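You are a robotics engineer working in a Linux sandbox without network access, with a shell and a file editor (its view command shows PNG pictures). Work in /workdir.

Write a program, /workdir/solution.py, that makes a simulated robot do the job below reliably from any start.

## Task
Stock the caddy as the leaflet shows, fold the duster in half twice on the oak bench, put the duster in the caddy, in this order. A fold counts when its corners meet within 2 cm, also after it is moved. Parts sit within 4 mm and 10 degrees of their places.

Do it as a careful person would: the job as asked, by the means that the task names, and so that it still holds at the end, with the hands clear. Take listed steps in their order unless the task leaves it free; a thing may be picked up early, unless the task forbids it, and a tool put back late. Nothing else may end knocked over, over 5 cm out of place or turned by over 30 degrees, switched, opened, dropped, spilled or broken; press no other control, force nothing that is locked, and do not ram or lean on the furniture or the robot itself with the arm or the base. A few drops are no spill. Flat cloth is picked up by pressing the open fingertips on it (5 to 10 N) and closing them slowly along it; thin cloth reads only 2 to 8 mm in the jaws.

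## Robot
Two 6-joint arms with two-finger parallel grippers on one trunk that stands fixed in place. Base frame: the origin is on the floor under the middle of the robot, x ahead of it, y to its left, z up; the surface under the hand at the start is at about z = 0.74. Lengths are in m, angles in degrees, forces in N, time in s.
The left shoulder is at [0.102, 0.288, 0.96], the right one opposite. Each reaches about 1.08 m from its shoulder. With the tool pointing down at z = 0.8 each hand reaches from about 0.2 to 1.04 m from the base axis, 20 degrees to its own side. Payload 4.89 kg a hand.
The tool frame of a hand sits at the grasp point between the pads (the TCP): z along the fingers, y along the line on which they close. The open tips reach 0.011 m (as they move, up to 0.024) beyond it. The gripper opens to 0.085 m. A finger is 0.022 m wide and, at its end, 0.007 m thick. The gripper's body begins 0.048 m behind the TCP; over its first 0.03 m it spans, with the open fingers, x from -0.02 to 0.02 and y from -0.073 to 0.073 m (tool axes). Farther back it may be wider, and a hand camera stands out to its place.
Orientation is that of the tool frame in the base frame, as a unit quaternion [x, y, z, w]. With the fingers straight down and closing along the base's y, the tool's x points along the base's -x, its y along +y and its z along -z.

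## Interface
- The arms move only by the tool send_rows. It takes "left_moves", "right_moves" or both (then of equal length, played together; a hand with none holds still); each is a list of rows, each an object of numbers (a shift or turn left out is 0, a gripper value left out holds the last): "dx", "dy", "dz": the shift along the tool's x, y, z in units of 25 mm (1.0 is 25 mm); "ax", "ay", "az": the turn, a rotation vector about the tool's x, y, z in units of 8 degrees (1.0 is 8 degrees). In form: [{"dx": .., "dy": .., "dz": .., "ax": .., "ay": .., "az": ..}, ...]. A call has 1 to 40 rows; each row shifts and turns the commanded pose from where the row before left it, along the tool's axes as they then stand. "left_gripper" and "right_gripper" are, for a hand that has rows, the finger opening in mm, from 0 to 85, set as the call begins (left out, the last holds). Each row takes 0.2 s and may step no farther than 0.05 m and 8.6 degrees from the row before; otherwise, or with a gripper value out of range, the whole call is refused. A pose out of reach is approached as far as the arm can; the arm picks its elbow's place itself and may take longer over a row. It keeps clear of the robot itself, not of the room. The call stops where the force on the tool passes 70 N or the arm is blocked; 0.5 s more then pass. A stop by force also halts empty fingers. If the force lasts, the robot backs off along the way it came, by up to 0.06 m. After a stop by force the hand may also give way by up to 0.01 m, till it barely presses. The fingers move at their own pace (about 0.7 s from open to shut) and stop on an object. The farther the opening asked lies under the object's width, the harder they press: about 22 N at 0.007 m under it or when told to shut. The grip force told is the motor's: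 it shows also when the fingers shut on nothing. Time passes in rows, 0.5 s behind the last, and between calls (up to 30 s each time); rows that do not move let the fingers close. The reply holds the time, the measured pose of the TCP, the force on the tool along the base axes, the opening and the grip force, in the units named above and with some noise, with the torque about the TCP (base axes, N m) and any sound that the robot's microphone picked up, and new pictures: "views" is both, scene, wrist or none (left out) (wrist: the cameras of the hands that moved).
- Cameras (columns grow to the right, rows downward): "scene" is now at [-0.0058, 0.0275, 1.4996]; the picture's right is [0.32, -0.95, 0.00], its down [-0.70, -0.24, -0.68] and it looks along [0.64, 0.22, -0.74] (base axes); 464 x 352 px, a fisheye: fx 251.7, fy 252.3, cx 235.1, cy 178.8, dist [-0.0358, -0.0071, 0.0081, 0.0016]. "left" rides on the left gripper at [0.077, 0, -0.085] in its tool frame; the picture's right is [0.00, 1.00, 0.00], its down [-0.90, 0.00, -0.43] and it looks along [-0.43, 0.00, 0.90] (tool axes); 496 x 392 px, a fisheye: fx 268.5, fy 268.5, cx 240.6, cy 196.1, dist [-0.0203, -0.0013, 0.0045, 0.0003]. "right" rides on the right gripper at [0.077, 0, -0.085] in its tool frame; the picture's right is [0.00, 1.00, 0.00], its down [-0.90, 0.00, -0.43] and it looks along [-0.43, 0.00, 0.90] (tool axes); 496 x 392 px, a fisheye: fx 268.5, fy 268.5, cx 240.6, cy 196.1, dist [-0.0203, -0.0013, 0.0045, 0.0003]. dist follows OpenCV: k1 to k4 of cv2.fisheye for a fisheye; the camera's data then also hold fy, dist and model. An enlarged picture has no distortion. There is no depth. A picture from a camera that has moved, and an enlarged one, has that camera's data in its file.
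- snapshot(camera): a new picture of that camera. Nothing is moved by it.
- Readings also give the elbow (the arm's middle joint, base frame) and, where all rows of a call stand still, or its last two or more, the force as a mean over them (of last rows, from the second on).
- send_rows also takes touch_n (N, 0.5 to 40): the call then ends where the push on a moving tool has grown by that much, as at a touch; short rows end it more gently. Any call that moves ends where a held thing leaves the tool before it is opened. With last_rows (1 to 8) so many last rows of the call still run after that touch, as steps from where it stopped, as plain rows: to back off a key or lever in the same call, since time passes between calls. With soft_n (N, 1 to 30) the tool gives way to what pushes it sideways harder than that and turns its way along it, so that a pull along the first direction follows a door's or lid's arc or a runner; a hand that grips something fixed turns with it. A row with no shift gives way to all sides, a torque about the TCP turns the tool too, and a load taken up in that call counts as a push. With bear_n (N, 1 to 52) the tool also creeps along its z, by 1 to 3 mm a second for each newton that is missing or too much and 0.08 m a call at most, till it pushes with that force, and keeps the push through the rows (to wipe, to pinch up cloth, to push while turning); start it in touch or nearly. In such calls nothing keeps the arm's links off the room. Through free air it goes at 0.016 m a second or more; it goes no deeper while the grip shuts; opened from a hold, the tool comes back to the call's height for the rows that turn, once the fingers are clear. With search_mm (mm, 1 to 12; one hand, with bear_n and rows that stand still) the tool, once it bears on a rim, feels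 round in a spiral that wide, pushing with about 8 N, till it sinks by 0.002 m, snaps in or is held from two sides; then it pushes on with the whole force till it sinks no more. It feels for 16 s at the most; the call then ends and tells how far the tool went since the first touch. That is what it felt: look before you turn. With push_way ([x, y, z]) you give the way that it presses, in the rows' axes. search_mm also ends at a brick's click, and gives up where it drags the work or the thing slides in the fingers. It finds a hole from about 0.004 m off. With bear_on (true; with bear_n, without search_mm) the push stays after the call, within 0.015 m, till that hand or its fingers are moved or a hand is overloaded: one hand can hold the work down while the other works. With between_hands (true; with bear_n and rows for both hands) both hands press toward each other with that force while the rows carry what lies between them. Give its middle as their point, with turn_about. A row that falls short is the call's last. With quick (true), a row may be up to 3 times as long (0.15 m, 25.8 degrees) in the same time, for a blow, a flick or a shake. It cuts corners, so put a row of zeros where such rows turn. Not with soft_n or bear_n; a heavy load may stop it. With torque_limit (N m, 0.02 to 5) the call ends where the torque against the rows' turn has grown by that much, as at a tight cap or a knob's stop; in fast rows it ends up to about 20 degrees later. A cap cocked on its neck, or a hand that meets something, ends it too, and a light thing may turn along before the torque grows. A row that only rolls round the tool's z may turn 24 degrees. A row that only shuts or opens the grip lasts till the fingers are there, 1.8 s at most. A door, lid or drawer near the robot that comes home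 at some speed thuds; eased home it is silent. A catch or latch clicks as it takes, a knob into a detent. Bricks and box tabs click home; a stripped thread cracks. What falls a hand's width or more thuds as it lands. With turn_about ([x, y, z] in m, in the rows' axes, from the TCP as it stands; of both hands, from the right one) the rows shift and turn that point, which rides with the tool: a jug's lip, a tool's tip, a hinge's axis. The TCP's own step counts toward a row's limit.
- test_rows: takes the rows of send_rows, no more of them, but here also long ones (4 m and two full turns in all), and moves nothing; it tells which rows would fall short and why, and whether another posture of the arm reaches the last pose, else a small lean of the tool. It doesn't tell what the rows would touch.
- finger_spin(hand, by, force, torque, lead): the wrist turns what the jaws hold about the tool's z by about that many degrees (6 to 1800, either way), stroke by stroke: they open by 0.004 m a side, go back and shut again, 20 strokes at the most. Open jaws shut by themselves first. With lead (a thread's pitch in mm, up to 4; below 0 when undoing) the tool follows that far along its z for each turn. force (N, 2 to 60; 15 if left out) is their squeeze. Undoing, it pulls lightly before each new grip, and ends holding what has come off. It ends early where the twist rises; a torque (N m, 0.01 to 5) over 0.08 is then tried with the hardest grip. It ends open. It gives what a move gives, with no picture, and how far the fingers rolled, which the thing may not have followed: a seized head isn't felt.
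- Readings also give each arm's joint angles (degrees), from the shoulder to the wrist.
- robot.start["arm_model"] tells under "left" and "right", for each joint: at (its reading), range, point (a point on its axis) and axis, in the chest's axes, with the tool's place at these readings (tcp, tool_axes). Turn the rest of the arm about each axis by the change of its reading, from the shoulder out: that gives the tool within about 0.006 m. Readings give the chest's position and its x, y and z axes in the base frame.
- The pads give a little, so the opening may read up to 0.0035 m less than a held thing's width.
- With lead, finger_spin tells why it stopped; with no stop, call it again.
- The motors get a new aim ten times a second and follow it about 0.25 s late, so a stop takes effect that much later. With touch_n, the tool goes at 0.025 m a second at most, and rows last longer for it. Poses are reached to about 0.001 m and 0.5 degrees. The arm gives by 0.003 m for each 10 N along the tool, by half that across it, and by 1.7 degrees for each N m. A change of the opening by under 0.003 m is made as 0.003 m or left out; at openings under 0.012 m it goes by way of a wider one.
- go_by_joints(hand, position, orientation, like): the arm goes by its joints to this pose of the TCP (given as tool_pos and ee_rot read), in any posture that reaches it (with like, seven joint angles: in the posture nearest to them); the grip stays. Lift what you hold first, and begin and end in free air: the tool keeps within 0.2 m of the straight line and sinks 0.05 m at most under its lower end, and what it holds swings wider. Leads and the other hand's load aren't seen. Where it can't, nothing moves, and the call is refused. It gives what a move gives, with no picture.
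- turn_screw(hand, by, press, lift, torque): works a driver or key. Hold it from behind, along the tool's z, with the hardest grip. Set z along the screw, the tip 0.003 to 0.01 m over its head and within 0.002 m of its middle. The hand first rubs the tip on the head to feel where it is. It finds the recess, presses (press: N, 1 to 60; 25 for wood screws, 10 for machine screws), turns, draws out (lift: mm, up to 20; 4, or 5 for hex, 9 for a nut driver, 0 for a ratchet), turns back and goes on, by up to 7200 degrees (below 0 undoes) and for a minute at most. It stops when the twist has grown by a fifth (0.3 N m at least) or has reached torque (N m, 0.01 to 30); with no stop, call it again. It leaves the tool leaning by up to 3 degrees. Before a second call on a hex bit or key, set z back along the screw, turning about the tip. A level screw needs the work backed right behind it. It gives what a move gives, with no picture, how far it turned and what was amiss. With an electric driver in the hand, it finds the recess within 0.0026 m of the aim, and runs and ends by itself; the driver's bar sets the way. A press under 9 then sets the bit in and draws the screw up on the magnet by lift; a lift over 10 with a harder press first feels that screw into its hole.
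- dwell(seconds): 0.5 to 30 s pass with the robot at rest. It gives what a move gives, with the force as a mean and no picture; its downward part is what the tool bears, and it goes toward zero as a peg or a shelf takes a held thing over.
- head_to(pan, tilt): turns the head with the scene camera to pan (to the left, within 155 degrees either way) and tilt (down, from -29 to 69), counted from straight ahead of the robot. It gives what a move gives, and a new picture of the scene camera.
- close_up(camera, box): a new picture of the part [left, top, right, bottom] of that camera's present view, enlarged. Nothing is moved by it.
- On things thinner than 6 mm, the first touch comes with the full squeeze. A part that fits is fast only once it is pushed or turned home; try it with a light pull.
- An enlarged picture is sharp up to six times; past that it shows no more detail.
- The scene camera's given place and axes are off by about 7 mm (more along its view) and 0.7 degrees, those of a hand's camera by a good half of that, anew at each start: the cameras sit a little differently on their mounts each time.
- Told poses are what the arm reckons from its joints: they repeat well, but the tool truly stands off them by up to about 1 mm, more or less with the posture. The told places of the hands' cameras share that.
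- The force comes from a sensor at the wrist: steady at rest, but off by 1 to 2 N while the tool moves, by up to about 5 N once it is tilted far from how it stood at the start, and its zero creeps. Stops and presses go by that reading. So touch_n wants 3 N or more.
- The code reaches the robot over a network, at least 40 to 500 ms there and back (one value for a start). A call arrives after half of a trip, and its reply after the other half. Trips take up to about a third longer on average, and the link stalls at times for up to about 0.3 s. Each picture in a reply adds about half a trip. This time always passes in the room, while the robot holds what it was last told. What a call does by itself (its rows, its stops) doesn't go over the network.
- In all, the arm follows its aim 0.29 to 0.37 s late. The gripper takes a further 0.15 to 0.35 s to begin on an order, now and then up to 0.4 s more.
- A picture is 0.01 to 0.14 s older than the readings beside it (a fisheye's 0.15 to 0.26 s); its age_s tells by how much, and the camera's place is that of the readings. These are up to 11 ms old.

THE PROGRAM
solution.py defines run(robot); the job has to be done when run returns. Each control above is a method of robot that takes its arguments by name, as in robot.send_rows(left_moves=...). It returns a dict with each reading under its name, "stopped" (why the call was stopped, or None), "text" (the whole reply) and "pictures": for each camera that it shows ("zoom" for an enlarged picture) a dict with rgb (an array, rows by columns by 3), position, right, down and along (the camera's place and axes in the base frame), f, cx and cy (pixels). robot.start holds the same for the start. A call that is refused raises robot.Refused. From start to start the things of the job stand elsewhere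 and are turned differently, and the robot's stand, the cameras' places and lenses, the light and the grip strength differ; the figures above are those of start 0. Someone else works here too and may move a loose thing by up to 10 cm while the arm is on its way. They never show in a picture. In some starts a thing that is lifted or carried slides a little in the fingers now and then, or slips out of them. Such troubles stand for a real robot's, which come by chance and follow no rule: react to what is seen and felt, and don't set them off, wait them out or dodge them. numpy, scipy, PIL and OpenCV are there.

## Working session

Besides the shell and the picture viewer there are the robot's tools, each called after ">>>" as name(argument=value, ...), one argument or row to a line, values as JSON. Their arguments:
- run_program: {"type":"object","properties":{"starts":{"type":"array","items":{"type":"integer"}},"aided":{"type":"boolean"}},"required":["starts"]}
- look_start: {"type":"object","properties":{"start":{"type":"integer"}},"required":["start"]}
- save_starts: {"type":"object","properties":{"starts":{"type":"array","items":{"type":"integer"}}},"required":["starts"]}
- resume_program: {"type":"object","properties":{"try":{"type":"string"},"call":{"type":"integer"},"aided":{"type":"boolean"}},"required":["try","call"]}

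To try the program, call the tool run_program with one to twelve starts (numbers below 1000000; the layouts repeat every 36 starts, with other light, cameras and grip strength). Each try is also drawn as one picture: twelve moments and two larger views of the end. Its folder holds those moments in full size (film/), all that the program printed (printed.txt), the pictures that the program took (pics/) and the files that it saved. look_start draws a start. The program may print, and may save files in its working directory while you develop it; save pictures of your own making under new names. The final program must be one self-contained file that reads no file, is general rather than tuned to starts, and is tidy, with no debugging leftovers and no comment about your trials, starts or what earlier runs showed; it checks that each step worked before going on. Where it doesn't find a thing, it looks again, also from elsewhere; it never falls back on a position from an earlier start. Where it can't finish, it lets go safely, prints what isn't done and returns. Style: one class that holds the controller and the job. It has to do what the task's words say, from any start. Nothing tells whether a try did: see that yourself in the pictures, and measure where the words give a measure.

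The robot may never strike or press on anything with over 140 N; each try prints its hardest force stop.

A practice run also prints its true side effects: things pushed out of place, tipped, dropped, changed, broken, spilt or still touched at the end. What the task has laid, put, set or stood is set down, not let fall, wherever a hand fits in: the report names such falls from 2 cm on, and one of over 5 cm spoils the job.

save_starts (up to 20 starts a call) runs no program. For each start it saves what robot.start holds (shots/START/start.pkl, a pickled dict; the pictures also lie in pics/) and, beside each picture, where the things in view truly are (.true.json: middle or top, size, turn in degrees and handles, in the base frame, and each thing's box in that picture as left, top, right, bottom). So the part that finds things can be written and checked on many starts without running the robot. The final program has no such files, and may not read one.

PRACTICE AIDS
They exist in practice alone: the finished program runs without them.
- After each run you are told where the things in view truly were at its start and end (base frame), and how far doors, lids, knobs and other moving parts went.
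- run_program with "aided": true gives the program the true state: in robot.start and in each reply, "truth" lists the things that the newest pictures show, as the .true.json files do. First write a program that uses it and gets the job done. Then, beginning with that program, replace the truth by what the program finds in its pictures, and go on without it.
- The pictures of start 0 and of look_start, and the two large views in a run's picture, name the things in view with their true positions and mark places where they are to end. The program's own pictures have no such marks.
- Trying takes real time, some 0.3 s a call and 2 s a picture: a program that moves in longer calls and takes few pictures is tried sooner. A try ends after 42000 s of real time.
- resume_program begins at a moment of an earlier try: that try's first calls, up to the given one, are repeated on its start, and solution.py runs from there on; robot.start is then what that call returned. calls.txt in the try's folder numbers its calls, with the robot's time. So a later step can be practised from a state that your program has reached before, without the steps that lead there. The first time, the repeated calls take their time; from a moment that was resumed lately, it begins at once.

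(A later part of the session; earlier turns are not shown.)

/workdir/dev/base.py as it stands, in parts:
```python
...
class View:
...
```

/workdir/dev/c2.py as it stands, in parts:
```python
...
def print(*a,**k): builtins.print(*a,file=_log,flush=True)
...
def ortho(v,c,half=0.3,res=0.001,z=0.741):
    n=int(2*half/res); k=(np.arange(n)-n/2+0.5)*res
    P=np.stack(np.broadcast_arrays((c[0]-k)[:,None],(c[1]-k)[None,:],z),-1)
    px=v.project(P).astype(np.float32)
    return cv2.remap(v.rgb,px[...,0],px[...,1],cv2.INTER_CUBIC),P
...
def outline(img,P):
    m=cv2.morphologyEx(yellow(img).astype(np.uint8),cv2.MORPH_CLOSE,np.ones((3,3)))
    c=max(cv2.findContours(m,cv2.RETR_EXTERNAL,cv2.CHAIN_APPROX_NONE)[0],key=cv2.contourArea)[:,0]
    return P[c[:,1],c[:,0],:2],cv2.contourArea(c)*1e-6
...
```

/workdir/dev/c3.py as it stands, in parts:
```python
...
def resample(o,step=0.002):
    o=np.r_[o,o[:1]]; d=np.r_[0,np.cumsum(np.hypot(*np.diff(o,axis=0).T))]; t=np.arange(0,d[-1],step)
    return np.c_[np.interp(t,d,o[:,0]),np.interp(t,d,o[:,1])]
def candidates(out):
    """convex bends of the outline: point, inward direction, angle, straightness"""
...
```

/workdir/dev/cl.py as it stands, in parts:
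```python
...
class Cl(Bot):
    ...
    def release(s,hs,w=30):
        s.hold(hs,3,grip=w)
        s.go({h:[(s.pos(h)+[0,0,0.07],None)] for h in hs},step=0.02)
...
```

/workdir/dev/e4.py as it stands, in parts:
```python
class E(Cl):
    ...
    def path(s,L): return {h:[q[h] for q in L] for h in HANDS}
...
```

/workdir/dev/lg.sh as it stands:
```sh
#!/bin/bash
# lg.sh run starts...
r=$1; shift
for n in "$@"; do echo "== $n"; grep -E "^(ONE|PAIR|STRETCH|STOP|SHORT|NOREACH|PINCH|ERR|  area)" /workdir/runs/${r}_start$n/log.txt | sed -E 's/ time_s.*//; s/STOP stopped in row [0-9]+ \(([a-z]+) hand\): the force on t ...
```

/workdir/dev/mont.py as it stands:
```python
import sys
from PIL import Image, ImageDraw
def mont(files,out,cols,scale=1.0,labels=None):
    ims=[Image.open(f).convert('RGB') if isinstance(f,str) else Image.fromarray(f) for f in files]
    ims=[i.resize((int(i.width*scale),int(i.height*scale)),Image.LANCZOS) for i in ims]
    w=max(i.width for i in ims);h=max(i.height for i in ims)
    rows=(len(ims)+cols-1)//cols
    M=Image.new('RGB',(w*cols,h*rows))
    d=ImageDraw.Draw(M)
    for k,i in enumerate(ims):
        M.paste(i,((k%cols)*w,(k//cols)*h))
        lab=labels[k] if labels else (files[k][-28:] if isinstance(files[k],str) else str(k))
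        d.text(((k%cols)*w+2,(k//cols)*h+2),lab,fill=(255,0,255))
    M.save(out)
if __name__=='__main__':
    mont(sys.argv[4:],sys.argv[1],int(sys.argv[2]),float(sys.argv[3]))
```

View /tmp/m.png

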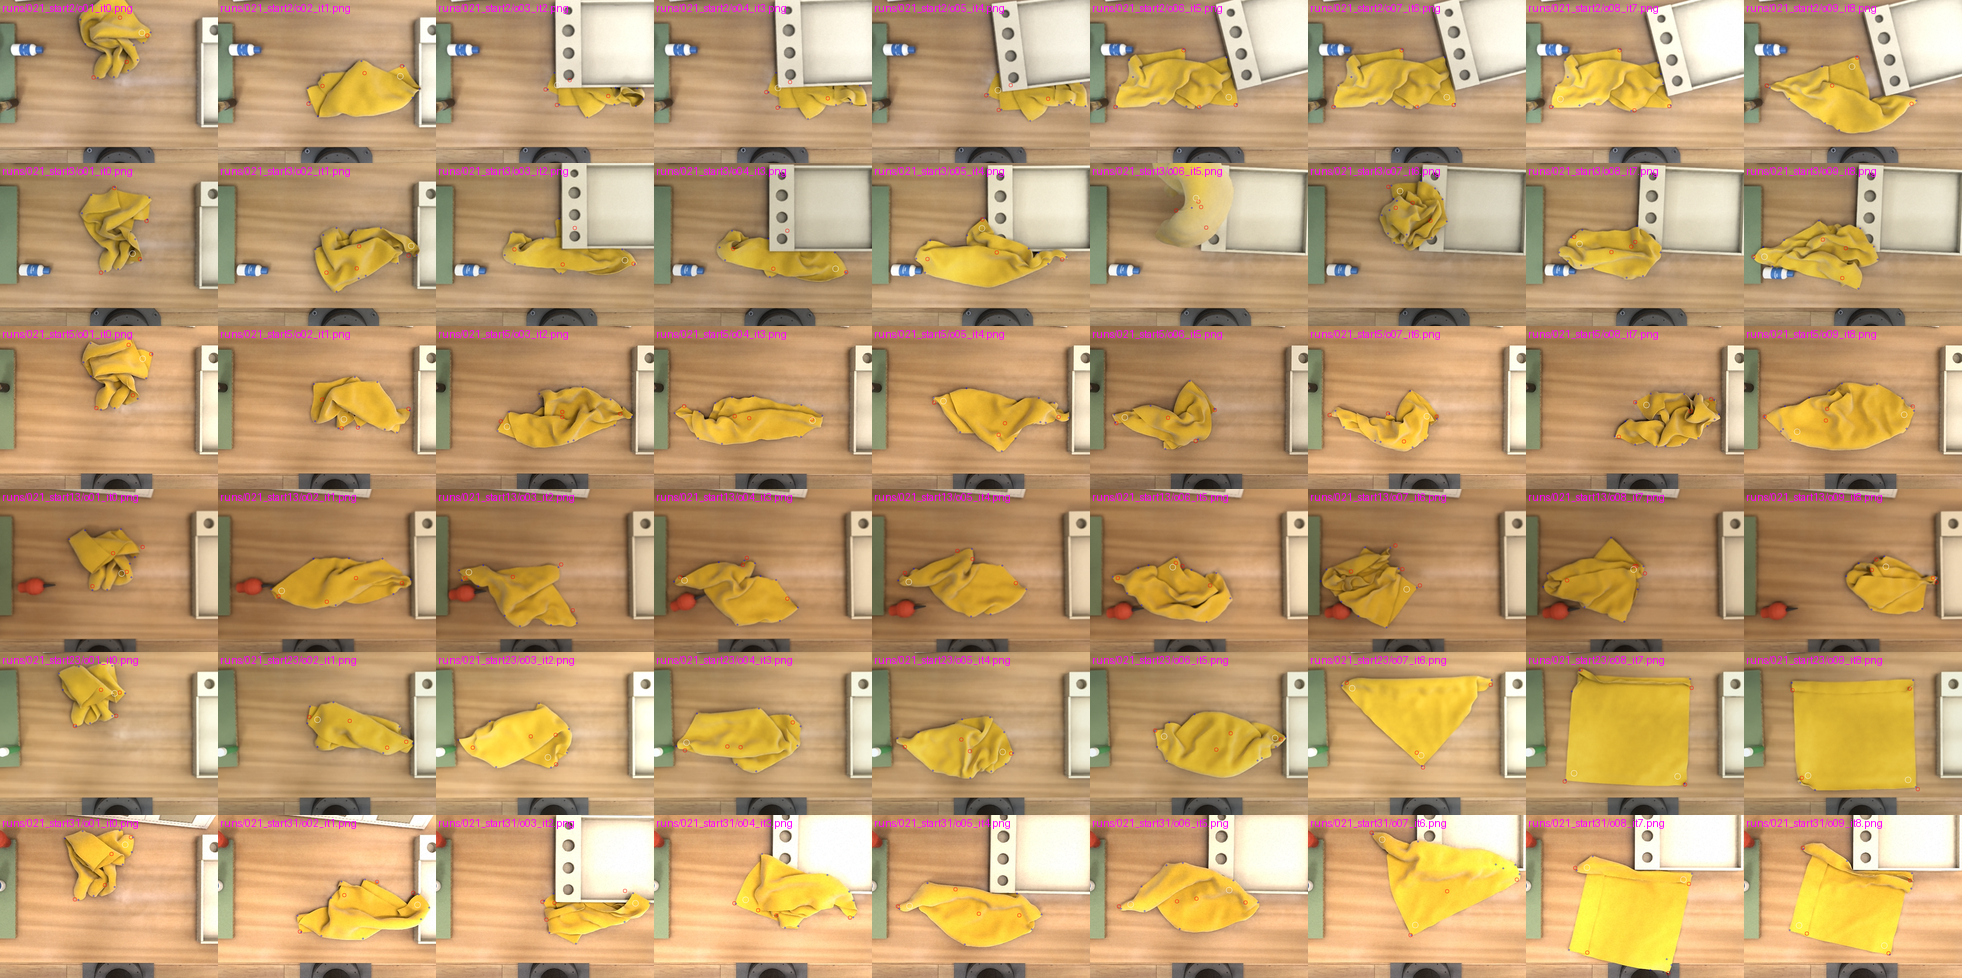

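```bash
cd /workdir
bash dev/lg.sh 021 0 1 4 7 23 26 | grep -E "==|PAIR" | cut -c1-210; python3 dev/mont.py /tmp/m.png 3 0.95 runs/021_start1/o07*.png runs/021_start1/o09*.png runs/021_start4/o09*.png runs/021_start0/o08*.png runs/021_start23/o09*.png runs/021_start7/o09*.png
```

```text
== 0
PAIR 4 -1.39 [T, 57, F, 145] 0.299 -97 | P 50 l: 0.0027, 0.7607, r: 0.0044, 0.7613 | STRETCH 0.262 0.329  0.0027 0.0044 |   area 0.0506 t 185.7 c 68 | 
PAIR 5 3.56 [T, 88, T, 82] 0.256 -57 | SHORT r 0.021 | P 50 l: 0.0024, 0.7614, r: 0.0, 0.7849 | SHORT r 0.021 | P 65 r: 0.0015, 0.781 |  | SHORT l 0.014 | SHORT r 0.013 | STRETCH 0.23 0.303  0.0024 0.0015 |   a
PAIR 6 6.29 [T, 88, T, 94] 0.317 -89 | P 50 l: 0.0024, 0.7613, r: 0.0027, 0.7609 |  | SHORT l 0.023 | SHORT r 0.024 | STRETCH 0.279 0.284  0.0024 0.0027 |   area 0.0913 t 284.1 c 109 | 
PAIR 7 6.16 [T, 94, T, 90] 0.314 -88 | P 50 l: 0.0032, 0.7615, r: 0.0032, 0.7609 |  | SHORT l 0.023 | SHORT r 0.023 | STRETCH 0.276 0.284  0.0032 0.0027 |   area 0.0916 t 325.5 c 126 | 
PAIR 8 6.2 [T, 86, T, 91] 0.319 -92 | P 50 l: 0.0027, 0.7614, r: 0.0027, 0.7607 |  | SHORT l 0.023 | SHORT r 0.02 | STRETCH 0.282 0.287  0.0027 0.0027 | 
== 1
PAIR 4 2.87 [T, 117, T, 86] 0.291 -75 | P 50 l: 0.0023, 0.7622, r: 0.0029, 0.7623 | STRETCH 0.239 0.331  0.0023 0.0029 |   area 0.0429 t 196.9 c 70 | 
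PAIR 5 0.16 [T, 59, F, 90] 0.252 -140 | P 50 l: 0.0023, 0.7607, r: 0.0068, 0.7615 |  | SHORT l 0.036 | SHORT r 0.035 | STRETCH 0.206 0.259  0.0023 0.004 |   area 0.0878 t 242.7 c 87 | 
PAIR 6 3.23 [T, 95, F, 91] 0.276 -91 | P 50 l: 0.0029, 0.7611, r: 0.01, 0.7613 |  | SHORT l 0.038 | SHORT r 0.038 | STRETCH 0.237 0.254  0.0029 0.01 |   area 0.0898 t 287.8 c 104 | 
PAIR 7 5.9 [T, 94, T, 90] 0.273 -91 | P 50 l: 0.0032, 0.7612, r: 0.006, 0.7616 |  | SHORT l 0.038 | SHORT r 0.039 | STRETCH 0.239 0.253  0.0032 0.0036 |   area 0.0879 t 328.9 c 121 | 
PAIR 8 3.41 [T, 91, F, 90] 0.284 -90 | P 50 l: 0.0023, 0.7612, r: 0.0029, 0.7616 |  | SHORT l 0.038 | SHORT r 0.039 | STRETCH 0.245 0.253  0.0023 0.0029 | 
== 4
PAIR 5 0.82 [F, 108, T, 86] 0.302 -98 | P 50 l: 0.0032, 0.7639, r: 0.0028, 0.7623 | STRETCH 0.259 0.33  0.0032 0.0028 |   area 0.0557 t 230.2 c 81 | 
PAIR 6 3.94 [T, 92, T, 55] 0.277 -34 | P 50 l: 0.0112, 0.7623, r: 0.0028, 0.7618 |  | SHORT l 0.037 | SHORT r 0.036 | STRETCH 0.235 0.257  0.0109 0.0028 |   area 0.0794 t 276.0 c 98 | 
PAIR 7 6.47 [T, 91, T, 92] 0.277 -89 | P 50 l: 0.0024, 0.762, r: 0.0105, 0.7617 |  | SHORT l 0.036 | SHORT r 0.033 | STRETCH 0.238 0.261  0.0024 0.0105 |   area 0.0876 t 319.7 c 115 | 
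PAIR 8 6.41 [T, 94, T, 89] 0.278 -90 | P 50 l: 0.0024, 0.7621, r: 0.0024, 0.7616 |  | SHORT l 0.041 | SHORT r 0.042 | STRETCH 0.24 0.248  0.0024 0.0024 | 
== 7
PAIR 6 -1.54 [T, 83, F, 70] 0.347 -104 | P 50 l: 0.0036, 0.7615, r: 0.0041, 0.7613 | STRETCH 0.293 0.33  0.0036 0.0041 |   area 0.0507 t 227.6 c 88 | 
PAIR 7 4.21 [T, 65, T, 89] 0.278 -148 | P 50 l: 0.0099, 0.7615, r: 0.0028, 0.7615 |  | SHORT l 0.033 | SHORT r 0.032 | STRETCH 0.233 0.264  0.0032 0.0028 |   area 0.0889 t 269.6 c 105 | 
PAIR 8 5.31 [T, 93, T, 108] 0.309 -92 | P 50 l: 0.0028, 0.7614, r: 0.0032, 0.7613 |  | SHORT l 0.023 | SHORT r 0.023 | STRETCH 0.272 0.284  0.0028 0.0032 | 
== 23
PAIR 5 0.83 [T, 117, T, 53] 0.335 -92 | P 50 l: 0.0024, 0.7624, r: 0.0036, 0.7623 | STRETCH 0.285 0.33  0.0024 0.0032 |   area 0.0486 t 231.6 c 81 | 
PAIR 6 4.52 [T, 70, T, 90] 0.291 -135 | P 50 l: 0.006, 0.7623, r: 0.0036, 0.7609 |  | SHORT l 0.035 | SHORT r 0.034 | STRETCH 0.249 0.262  0.0044 0.0036 |   area 0.0852 t 279.7 c 98 | 
PAIR 7 6.14 [T, 91, T, 93] 0.305 -91 | P 50 l: 0.012, 0.7612, r: 0.0027, 0.7617 |  | SHORT l 0.027 | SHORT r 0.028 | STRETCH 0.265 0.275  0.012 0.0027 |   area 0.0857 t 325.7 c 115 | 
PAIR 8 4.51 [T, 127, T, 92] 0.297 -92 | P 50 l: 0.0064, 0.7618, r: 0.0024, 0.7609 |  | SHORT l 0.03 | SHORT r 0.029 | STRETCH 0.257 0.271  0.006 0.0024 | 
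== 26
PAIR 6 -1.84 [F, 146, T, 63] 0.278 -115 | P 50 l: 0.0072, 0.7635, r: 0.0032, 0.7608 |  | SHORT l 0.022 | SHORT r 0.021 | STRETCH 0.241 0.287  0.004 0.0029 |   area 0.0496 t 246.7 c 90 | 
PAIR 7 3.26 [T, 77, T, 62] 0.3 -36 | P 50 l: 0.0029, 0.762, r: 0.0029, 0.7612 |  | SHORT l 0.028 | SHORT r 0.027 | STRETCH 0.255 0.275  0.0029 0.0029 |   area 0.0785 t 295.1 c 107 | 
PAIR 8 2.57 [T, 95, T, 63] 0.298 -84 | P 50 l: 0.0032, 0.7622, r: 0.0029, 0.7615 |  | SHORT l 0.031 | SHORT r 0.031 | STRETCH 0.255 0.268  0.0032 0.0029 | 
```

View /tmp/m.png

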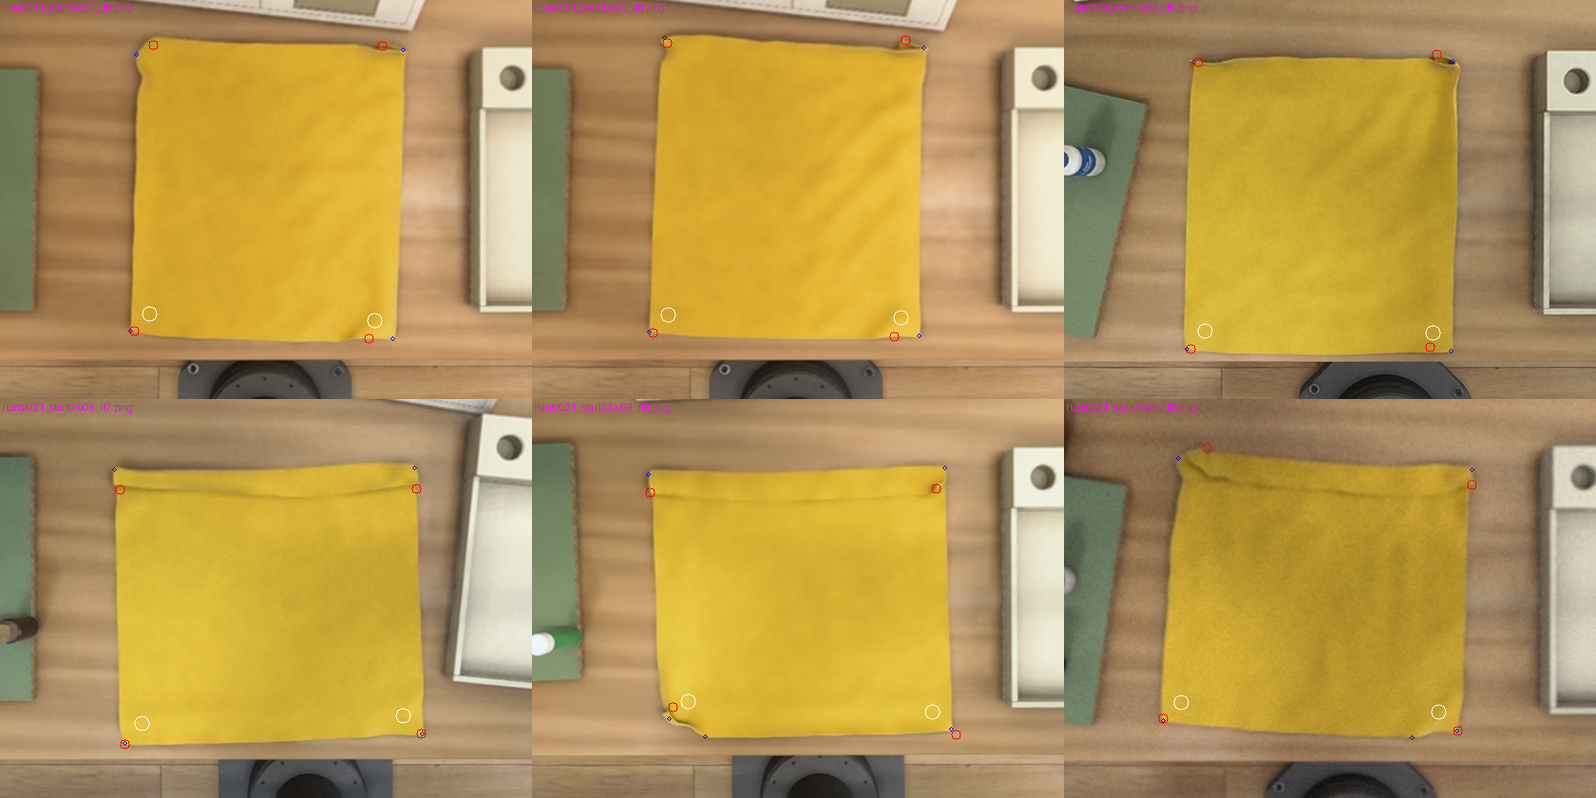

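```bash
cd /workdir; for n in 0 7 23; do grep -E "^(hang|it[6-9])" runs/021_start$n/log.txt | tail -6 | python3 -c "
import sys,re,ast,numpy as np
for l in sys.stdin:
    C=np.array(ast.literal_eval(re.search(r'\[\[.*\]\]',l).group())); print(l.split()[0],np.round(C*1000).astype(int).tolist())"; echo; done; python3 - <<'E'
import pickle,glob,sys,numpy as np
sys.path.insert(0,'dev'); from mont import mont
ims=[];lab=[]
for n in (0,7,23):
    for f in sorted(glob.glob(f'runs/021_start{n}/h*.pkl'))[-3:]:
        ims.append(pickle.load(open(f,'rb'))['view']['rgb']); lab.append(f[9:])
mont(ims,'/tmp/m.png',3,1.2,lab)
E
```

```text
it6 [[391, -46, 742], [392, 268, 749], [644, 264, 746], [654, -26, 771]]
hang [[393, -57, 1091], [392, 252, 1089], [384, 249, 807], [389, -58, 819]]
it7 [[644, -58, 747], [643, 253, 755], [375, 248, 741], [386, -63, 745]]
hang [[410, -47, 806], [404, 265, 820], [392, 238, 1089], [393, -54, 1092]]
it8 [[371, -44, 741], [387, 272, 746], [648, 248, 756], [635, -54, 748]]
hang [[393, -52, 1091], [392, 253, 1086], [396, 241, 807], [409, -68, 820]]

it6 [[627, 141, 741], [616, 280, 753], [633, 117, 741], [546, 2, 741]]
hang [[500, 69, 882], [492, 216, 1117], [499, 18, 945], [487, -84, 1083]]
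it7 [[541, 81, 741], [772, 216, 768], [617, 13, 741], [741, -84, 761]]
hang [[492, -96, 1090], [492, 182, 1115], [457, 207, 835], [516, -65, 841]]
it8 [[748, -99, 748], [786, 180, 746], [502, 225, 744], [489, -84, 741]]
hang [[510, -123, 825], [488, 176, 811], [493, 206, 1086], [492, -99, 1092]]

it6 [[441, 35, 741], [654, -139, 741], [479, 51, 741], [659, 230, 763]]
hang [[383, -98, 1078], [389, -77, 821], [387, 219, 820], [389, 201, 1109]]
it7 [[646, -95, 754], [397, -78, 753], [405, 230, 741], [693, 190, 741]]
hang [[401, -111, 818], [377, -98, 1080], [389, 204, 1087], [383, 189, 839]]
it8 [[385, -116, 742], [644, -95, 761], [640, 205, 746], [414, 182, 767]]
hang [[393, -102, 1082], [392, -83, 825], [395, 225, 839], [391, 170, 1111]]
```

View /tmp/m.png

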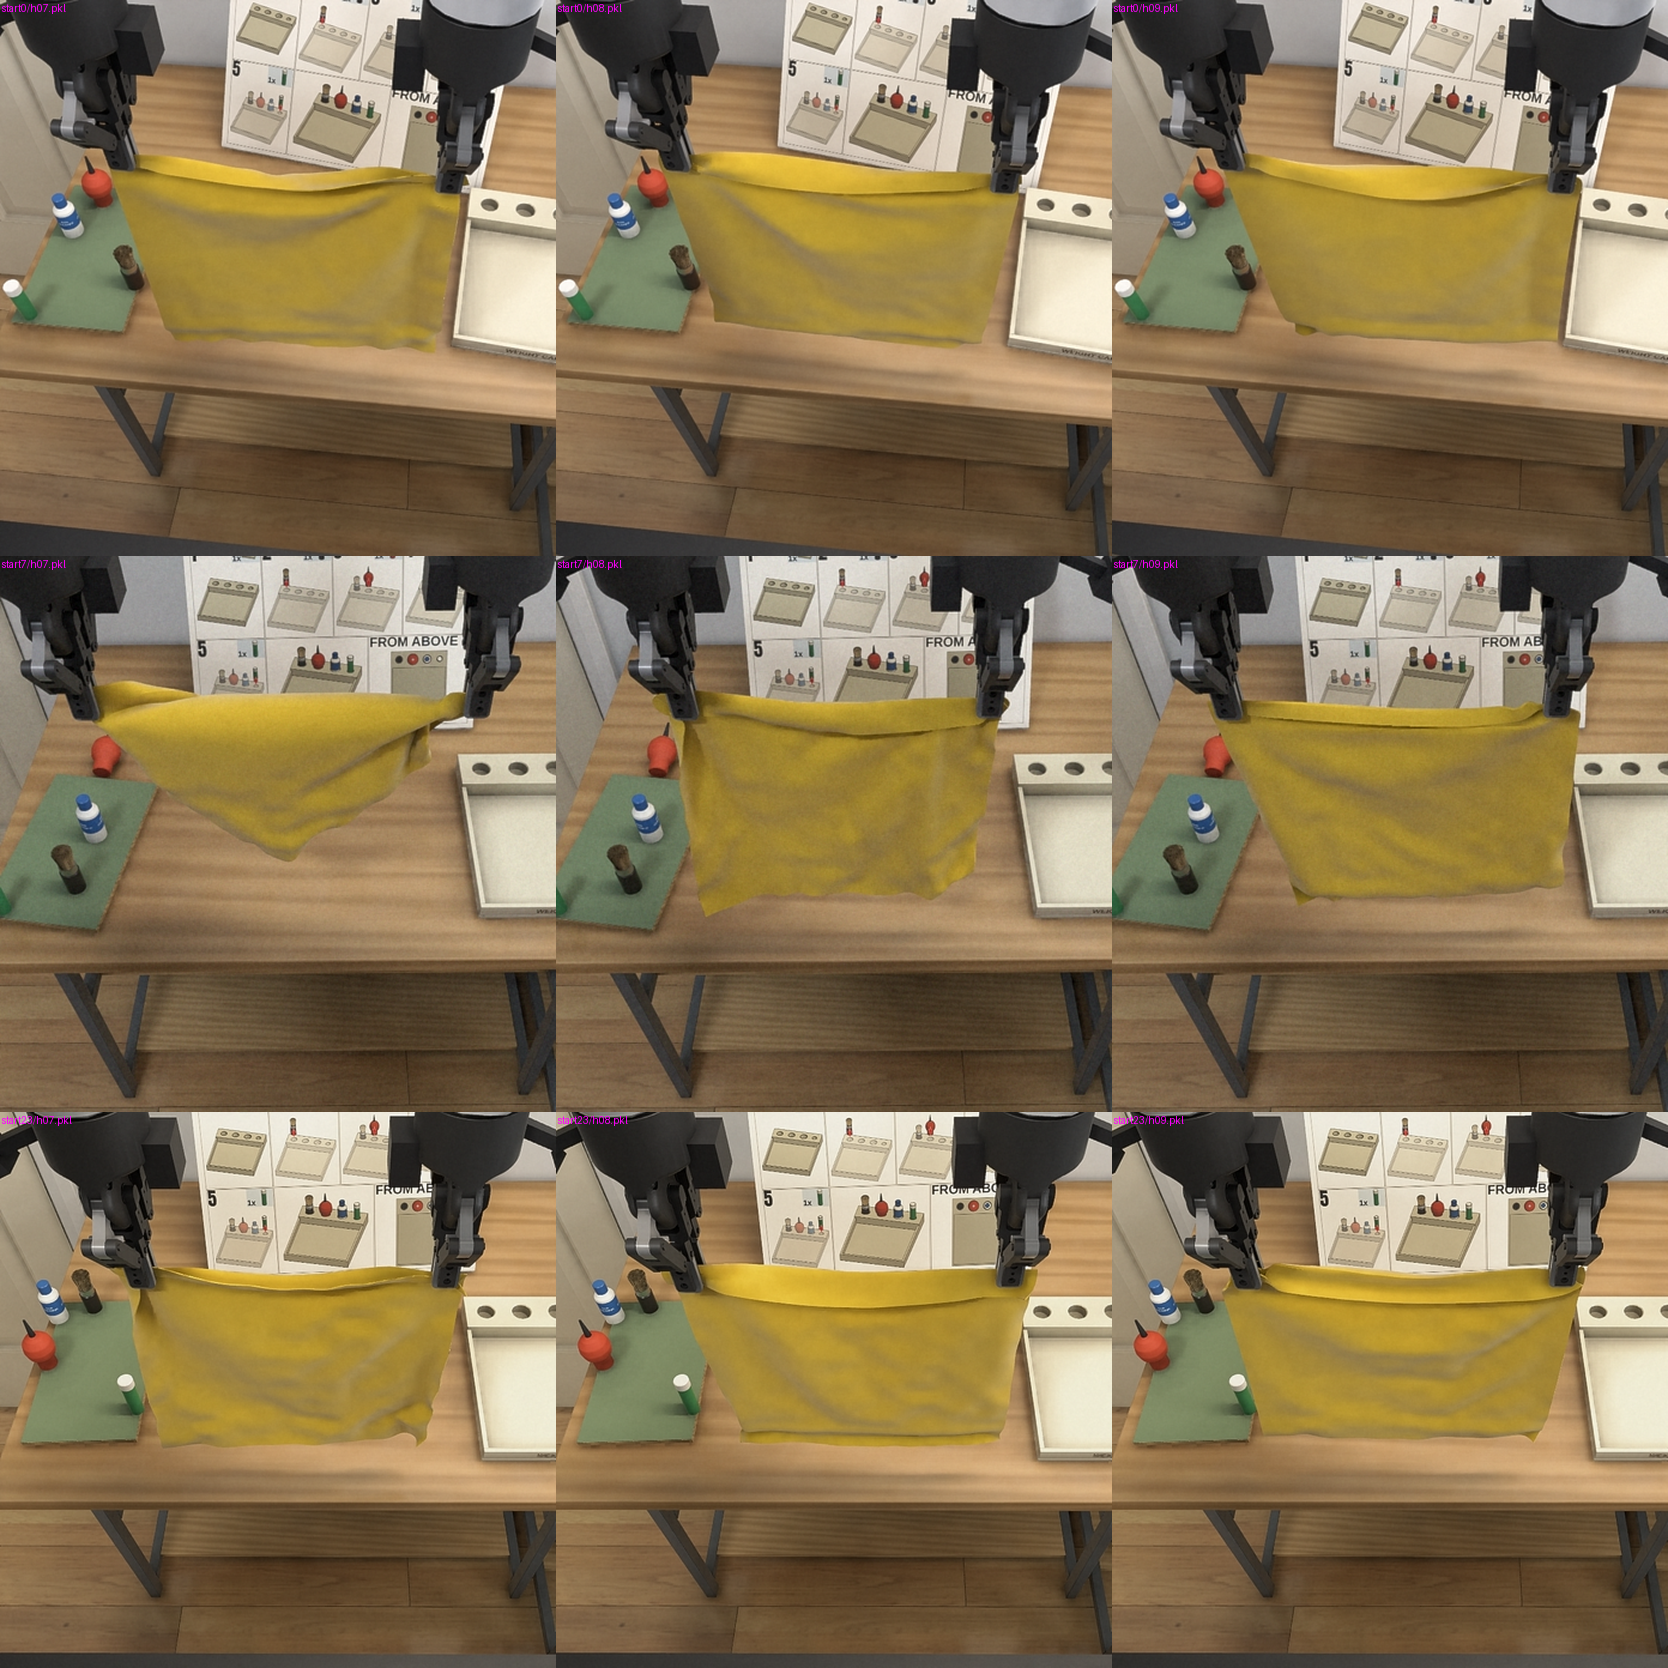

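```bash
cd /workdir
grep -h -A3 "would fall short\|reach" runs/010_start0/log.txt | head -5 | cut -c1-400; python3 - <<'E'
import pickle
s=pickle.load(open('shots/0/start.pkl','rb'))
for h in ('left','right'):
    m=s['arm_model'][h]; print(h,{k:v for k,v in m.items() if k!='joints'})
    for j in (m['joints'] if 'joints' in m else []): print('  ',j)
E
cat > dev/pol.py <<'E'
import sys,glob,pickle
src=''.join(open(f'/workdir/dev/{f}.py').read() for f in ('base','c2','c3','c4')); exec(src)
sys.path.insert(0,'/workdir/dev'); from mont import mont
def load(f):
    d=pickle.load(open(f,'rb')); v=View.__new__(View); v.__dict__.update(d['view']); img,P=ortho(v,d['W']); return d,img,P
def rank(out,W):
    cs=candidates(out); o=resample(out); res=[]
    for c in cs:
        c['Q']=-max(0,c['ang']-100)/25-max(0,80-c['ang'])/80-min(c['dev'],0.006)/0.004; c['i']=np.argmin(np.hypot(*(o-c['p']).T))
    for i,p in enumerate(cs):
        for q in cs[:i]:
            v=p['p']-q['p']; d=np.hypot(*v)
            if d<0.2 or d>0.40: continue
            a,b=sorted((p['i'],q['i'])); off=np.abs((o-p['p'])@[-v[1]/d,v[0]/d]); ch=min(off[a:b].max(),np.r_[off[:a],off[b:]].max())
            sc=p['Q']+q['Q']-max(0,0.28-d)/0.03-max(0,d-0.33)/0.02-min(ch,0.04)/0.04-(p['p'][0]+q['p'][0]-2*W[0])*3
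            res.append((sc,p,q))
    return sorted(res,key=lambda r:-r[0]),cs
if __name__=='__main__':
    ims=[];lab=[]
    for f in sorted(glob.glob('/workdir/runs/021_start*/v*.pkl')):
        if any(f'start{n}/' in f for n in (2,3,31)): continue
        d,img,P=load(f); out,a=outline(img,P); W=d['W']
        if a>0.083: continue
        R,cs=rank(out,W); pix=lambda p:(int(300-(p[1]-W[1])*1000),int(300-(p[0]-W[0])*1000)); img=img.copy()
        for p in d['C']: cv2.circle(img,pix(p),7,(255,0,0),2)
        if R: cv2.line(img,pix(R[0][1]['p']),pix(R[0][2]['p']),(0,0,255),3)
        ims.append(img[90:490,60:560]); lab.append(f'{f[23:-8]} a{a:.3f} s{R[0][0] if R else -99:.1f}')
    print(len(ims)); mont(ims,'/tmp/m.png',10,0.39,lab)
E
python3 dev/pol.py
```

```text
left hand would fall short: row 1 (row 1: the arm would meet the other arm; short by 0.284 m and 0.0 degrees; no clear posture reaches the last pose from here)
heap corners [[0.581, 0.111, 0.741], [0.549, 0.187, 0.741], [0.624, 0.12, 0.776], [0.659, 0.075, 0.741]] open 0.21 top 0.791 sides [0.082 0.106 0.067 0.086]
  area 0.0202 t 5.6 real 5
ONE 0 left True 85
left {'at': [-17.55, 10.7, 0.0, 99.36, 110.11, 90.02, -17.54], 'range': [[-170.0, 170.0], [-95.0, 112.0], [0.0, 0.0], [2.0, 164.0], [-66.0, 273.0], [-170.0, 170.0], [-175.0, 175.0]], 'point': [[0.06, 0.42, 0.0], [0.1016, 0.2884, 0.0], [0.1016, 0.2884, 0.0], [0.1373, 0.4371, 0.4176], [0.4884, 0.5482, 0.2832], [0.5267, 0.4271, 0.2832], [0.6221, 0.4573, 0.1833]], 'axis': [[0.0, 0.0, -1.0], [-0.3016, 0.9534, 0.0], [0.0, 0.0, 0.0], [-0.3016, 0.9534, 0.0], [0.3016, -0.9534, 0.0], [0.9534, 0.3016, 0.001], [-0.0009, -0.0006, 1.0]], 'slides': [False, False, False, False, False, False, False], 'tcp': [0.6223, 0.4574, 0.0412], 'tool_axes': [[-1.0, -0.0003, -0.0009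], [-0.0003, 1.0, 0.0006], [0.0009, 0.0006, -1.0]]}
right {'at': [22.86, 14.57, 0.0, 82.94, 97.49, 89.99, 22.85], 'range': [[-170.0, 170.0], [-95.0, 112.0], [0.0, 0.0], [2.0, 164.0], [-66.0, 273.0], [-170.0, 170.0], [-175.0, 175.0]], 'point': [[0.06, -0.42, 0.0], [0.0064, -0.2928, 0.0], [0.0064, -0.2928, 0.0], [0.1558, -0.372, 0.4113], [0.5139, -0.221, 0.3601], [0.4646, -0.104, 0.3601], [0.5567, -0.0652, 0.2601]], 'axis': [[0.0, 0.0, 1.0], [-0.3885, 0.9215, 0.0], [0.0, 0.0, 0.0], [-0.3885, 0.9215, 0.0], [0.3885, -0.9215, 0.0], [-0.9215, -0.3885, 0.0003], [-0.0004, 0.0001, -1.0]], 'slides': [False, False, False, False, False, False, False], 'tcp': [0.5566, -0.0651, 0.1181], 'tool_axes': [[-1.0, -0.0002, 0.0004], [-0.0002, 1.0, 0.0001], [-0.0004, 0.0001, -1.0]]}
```

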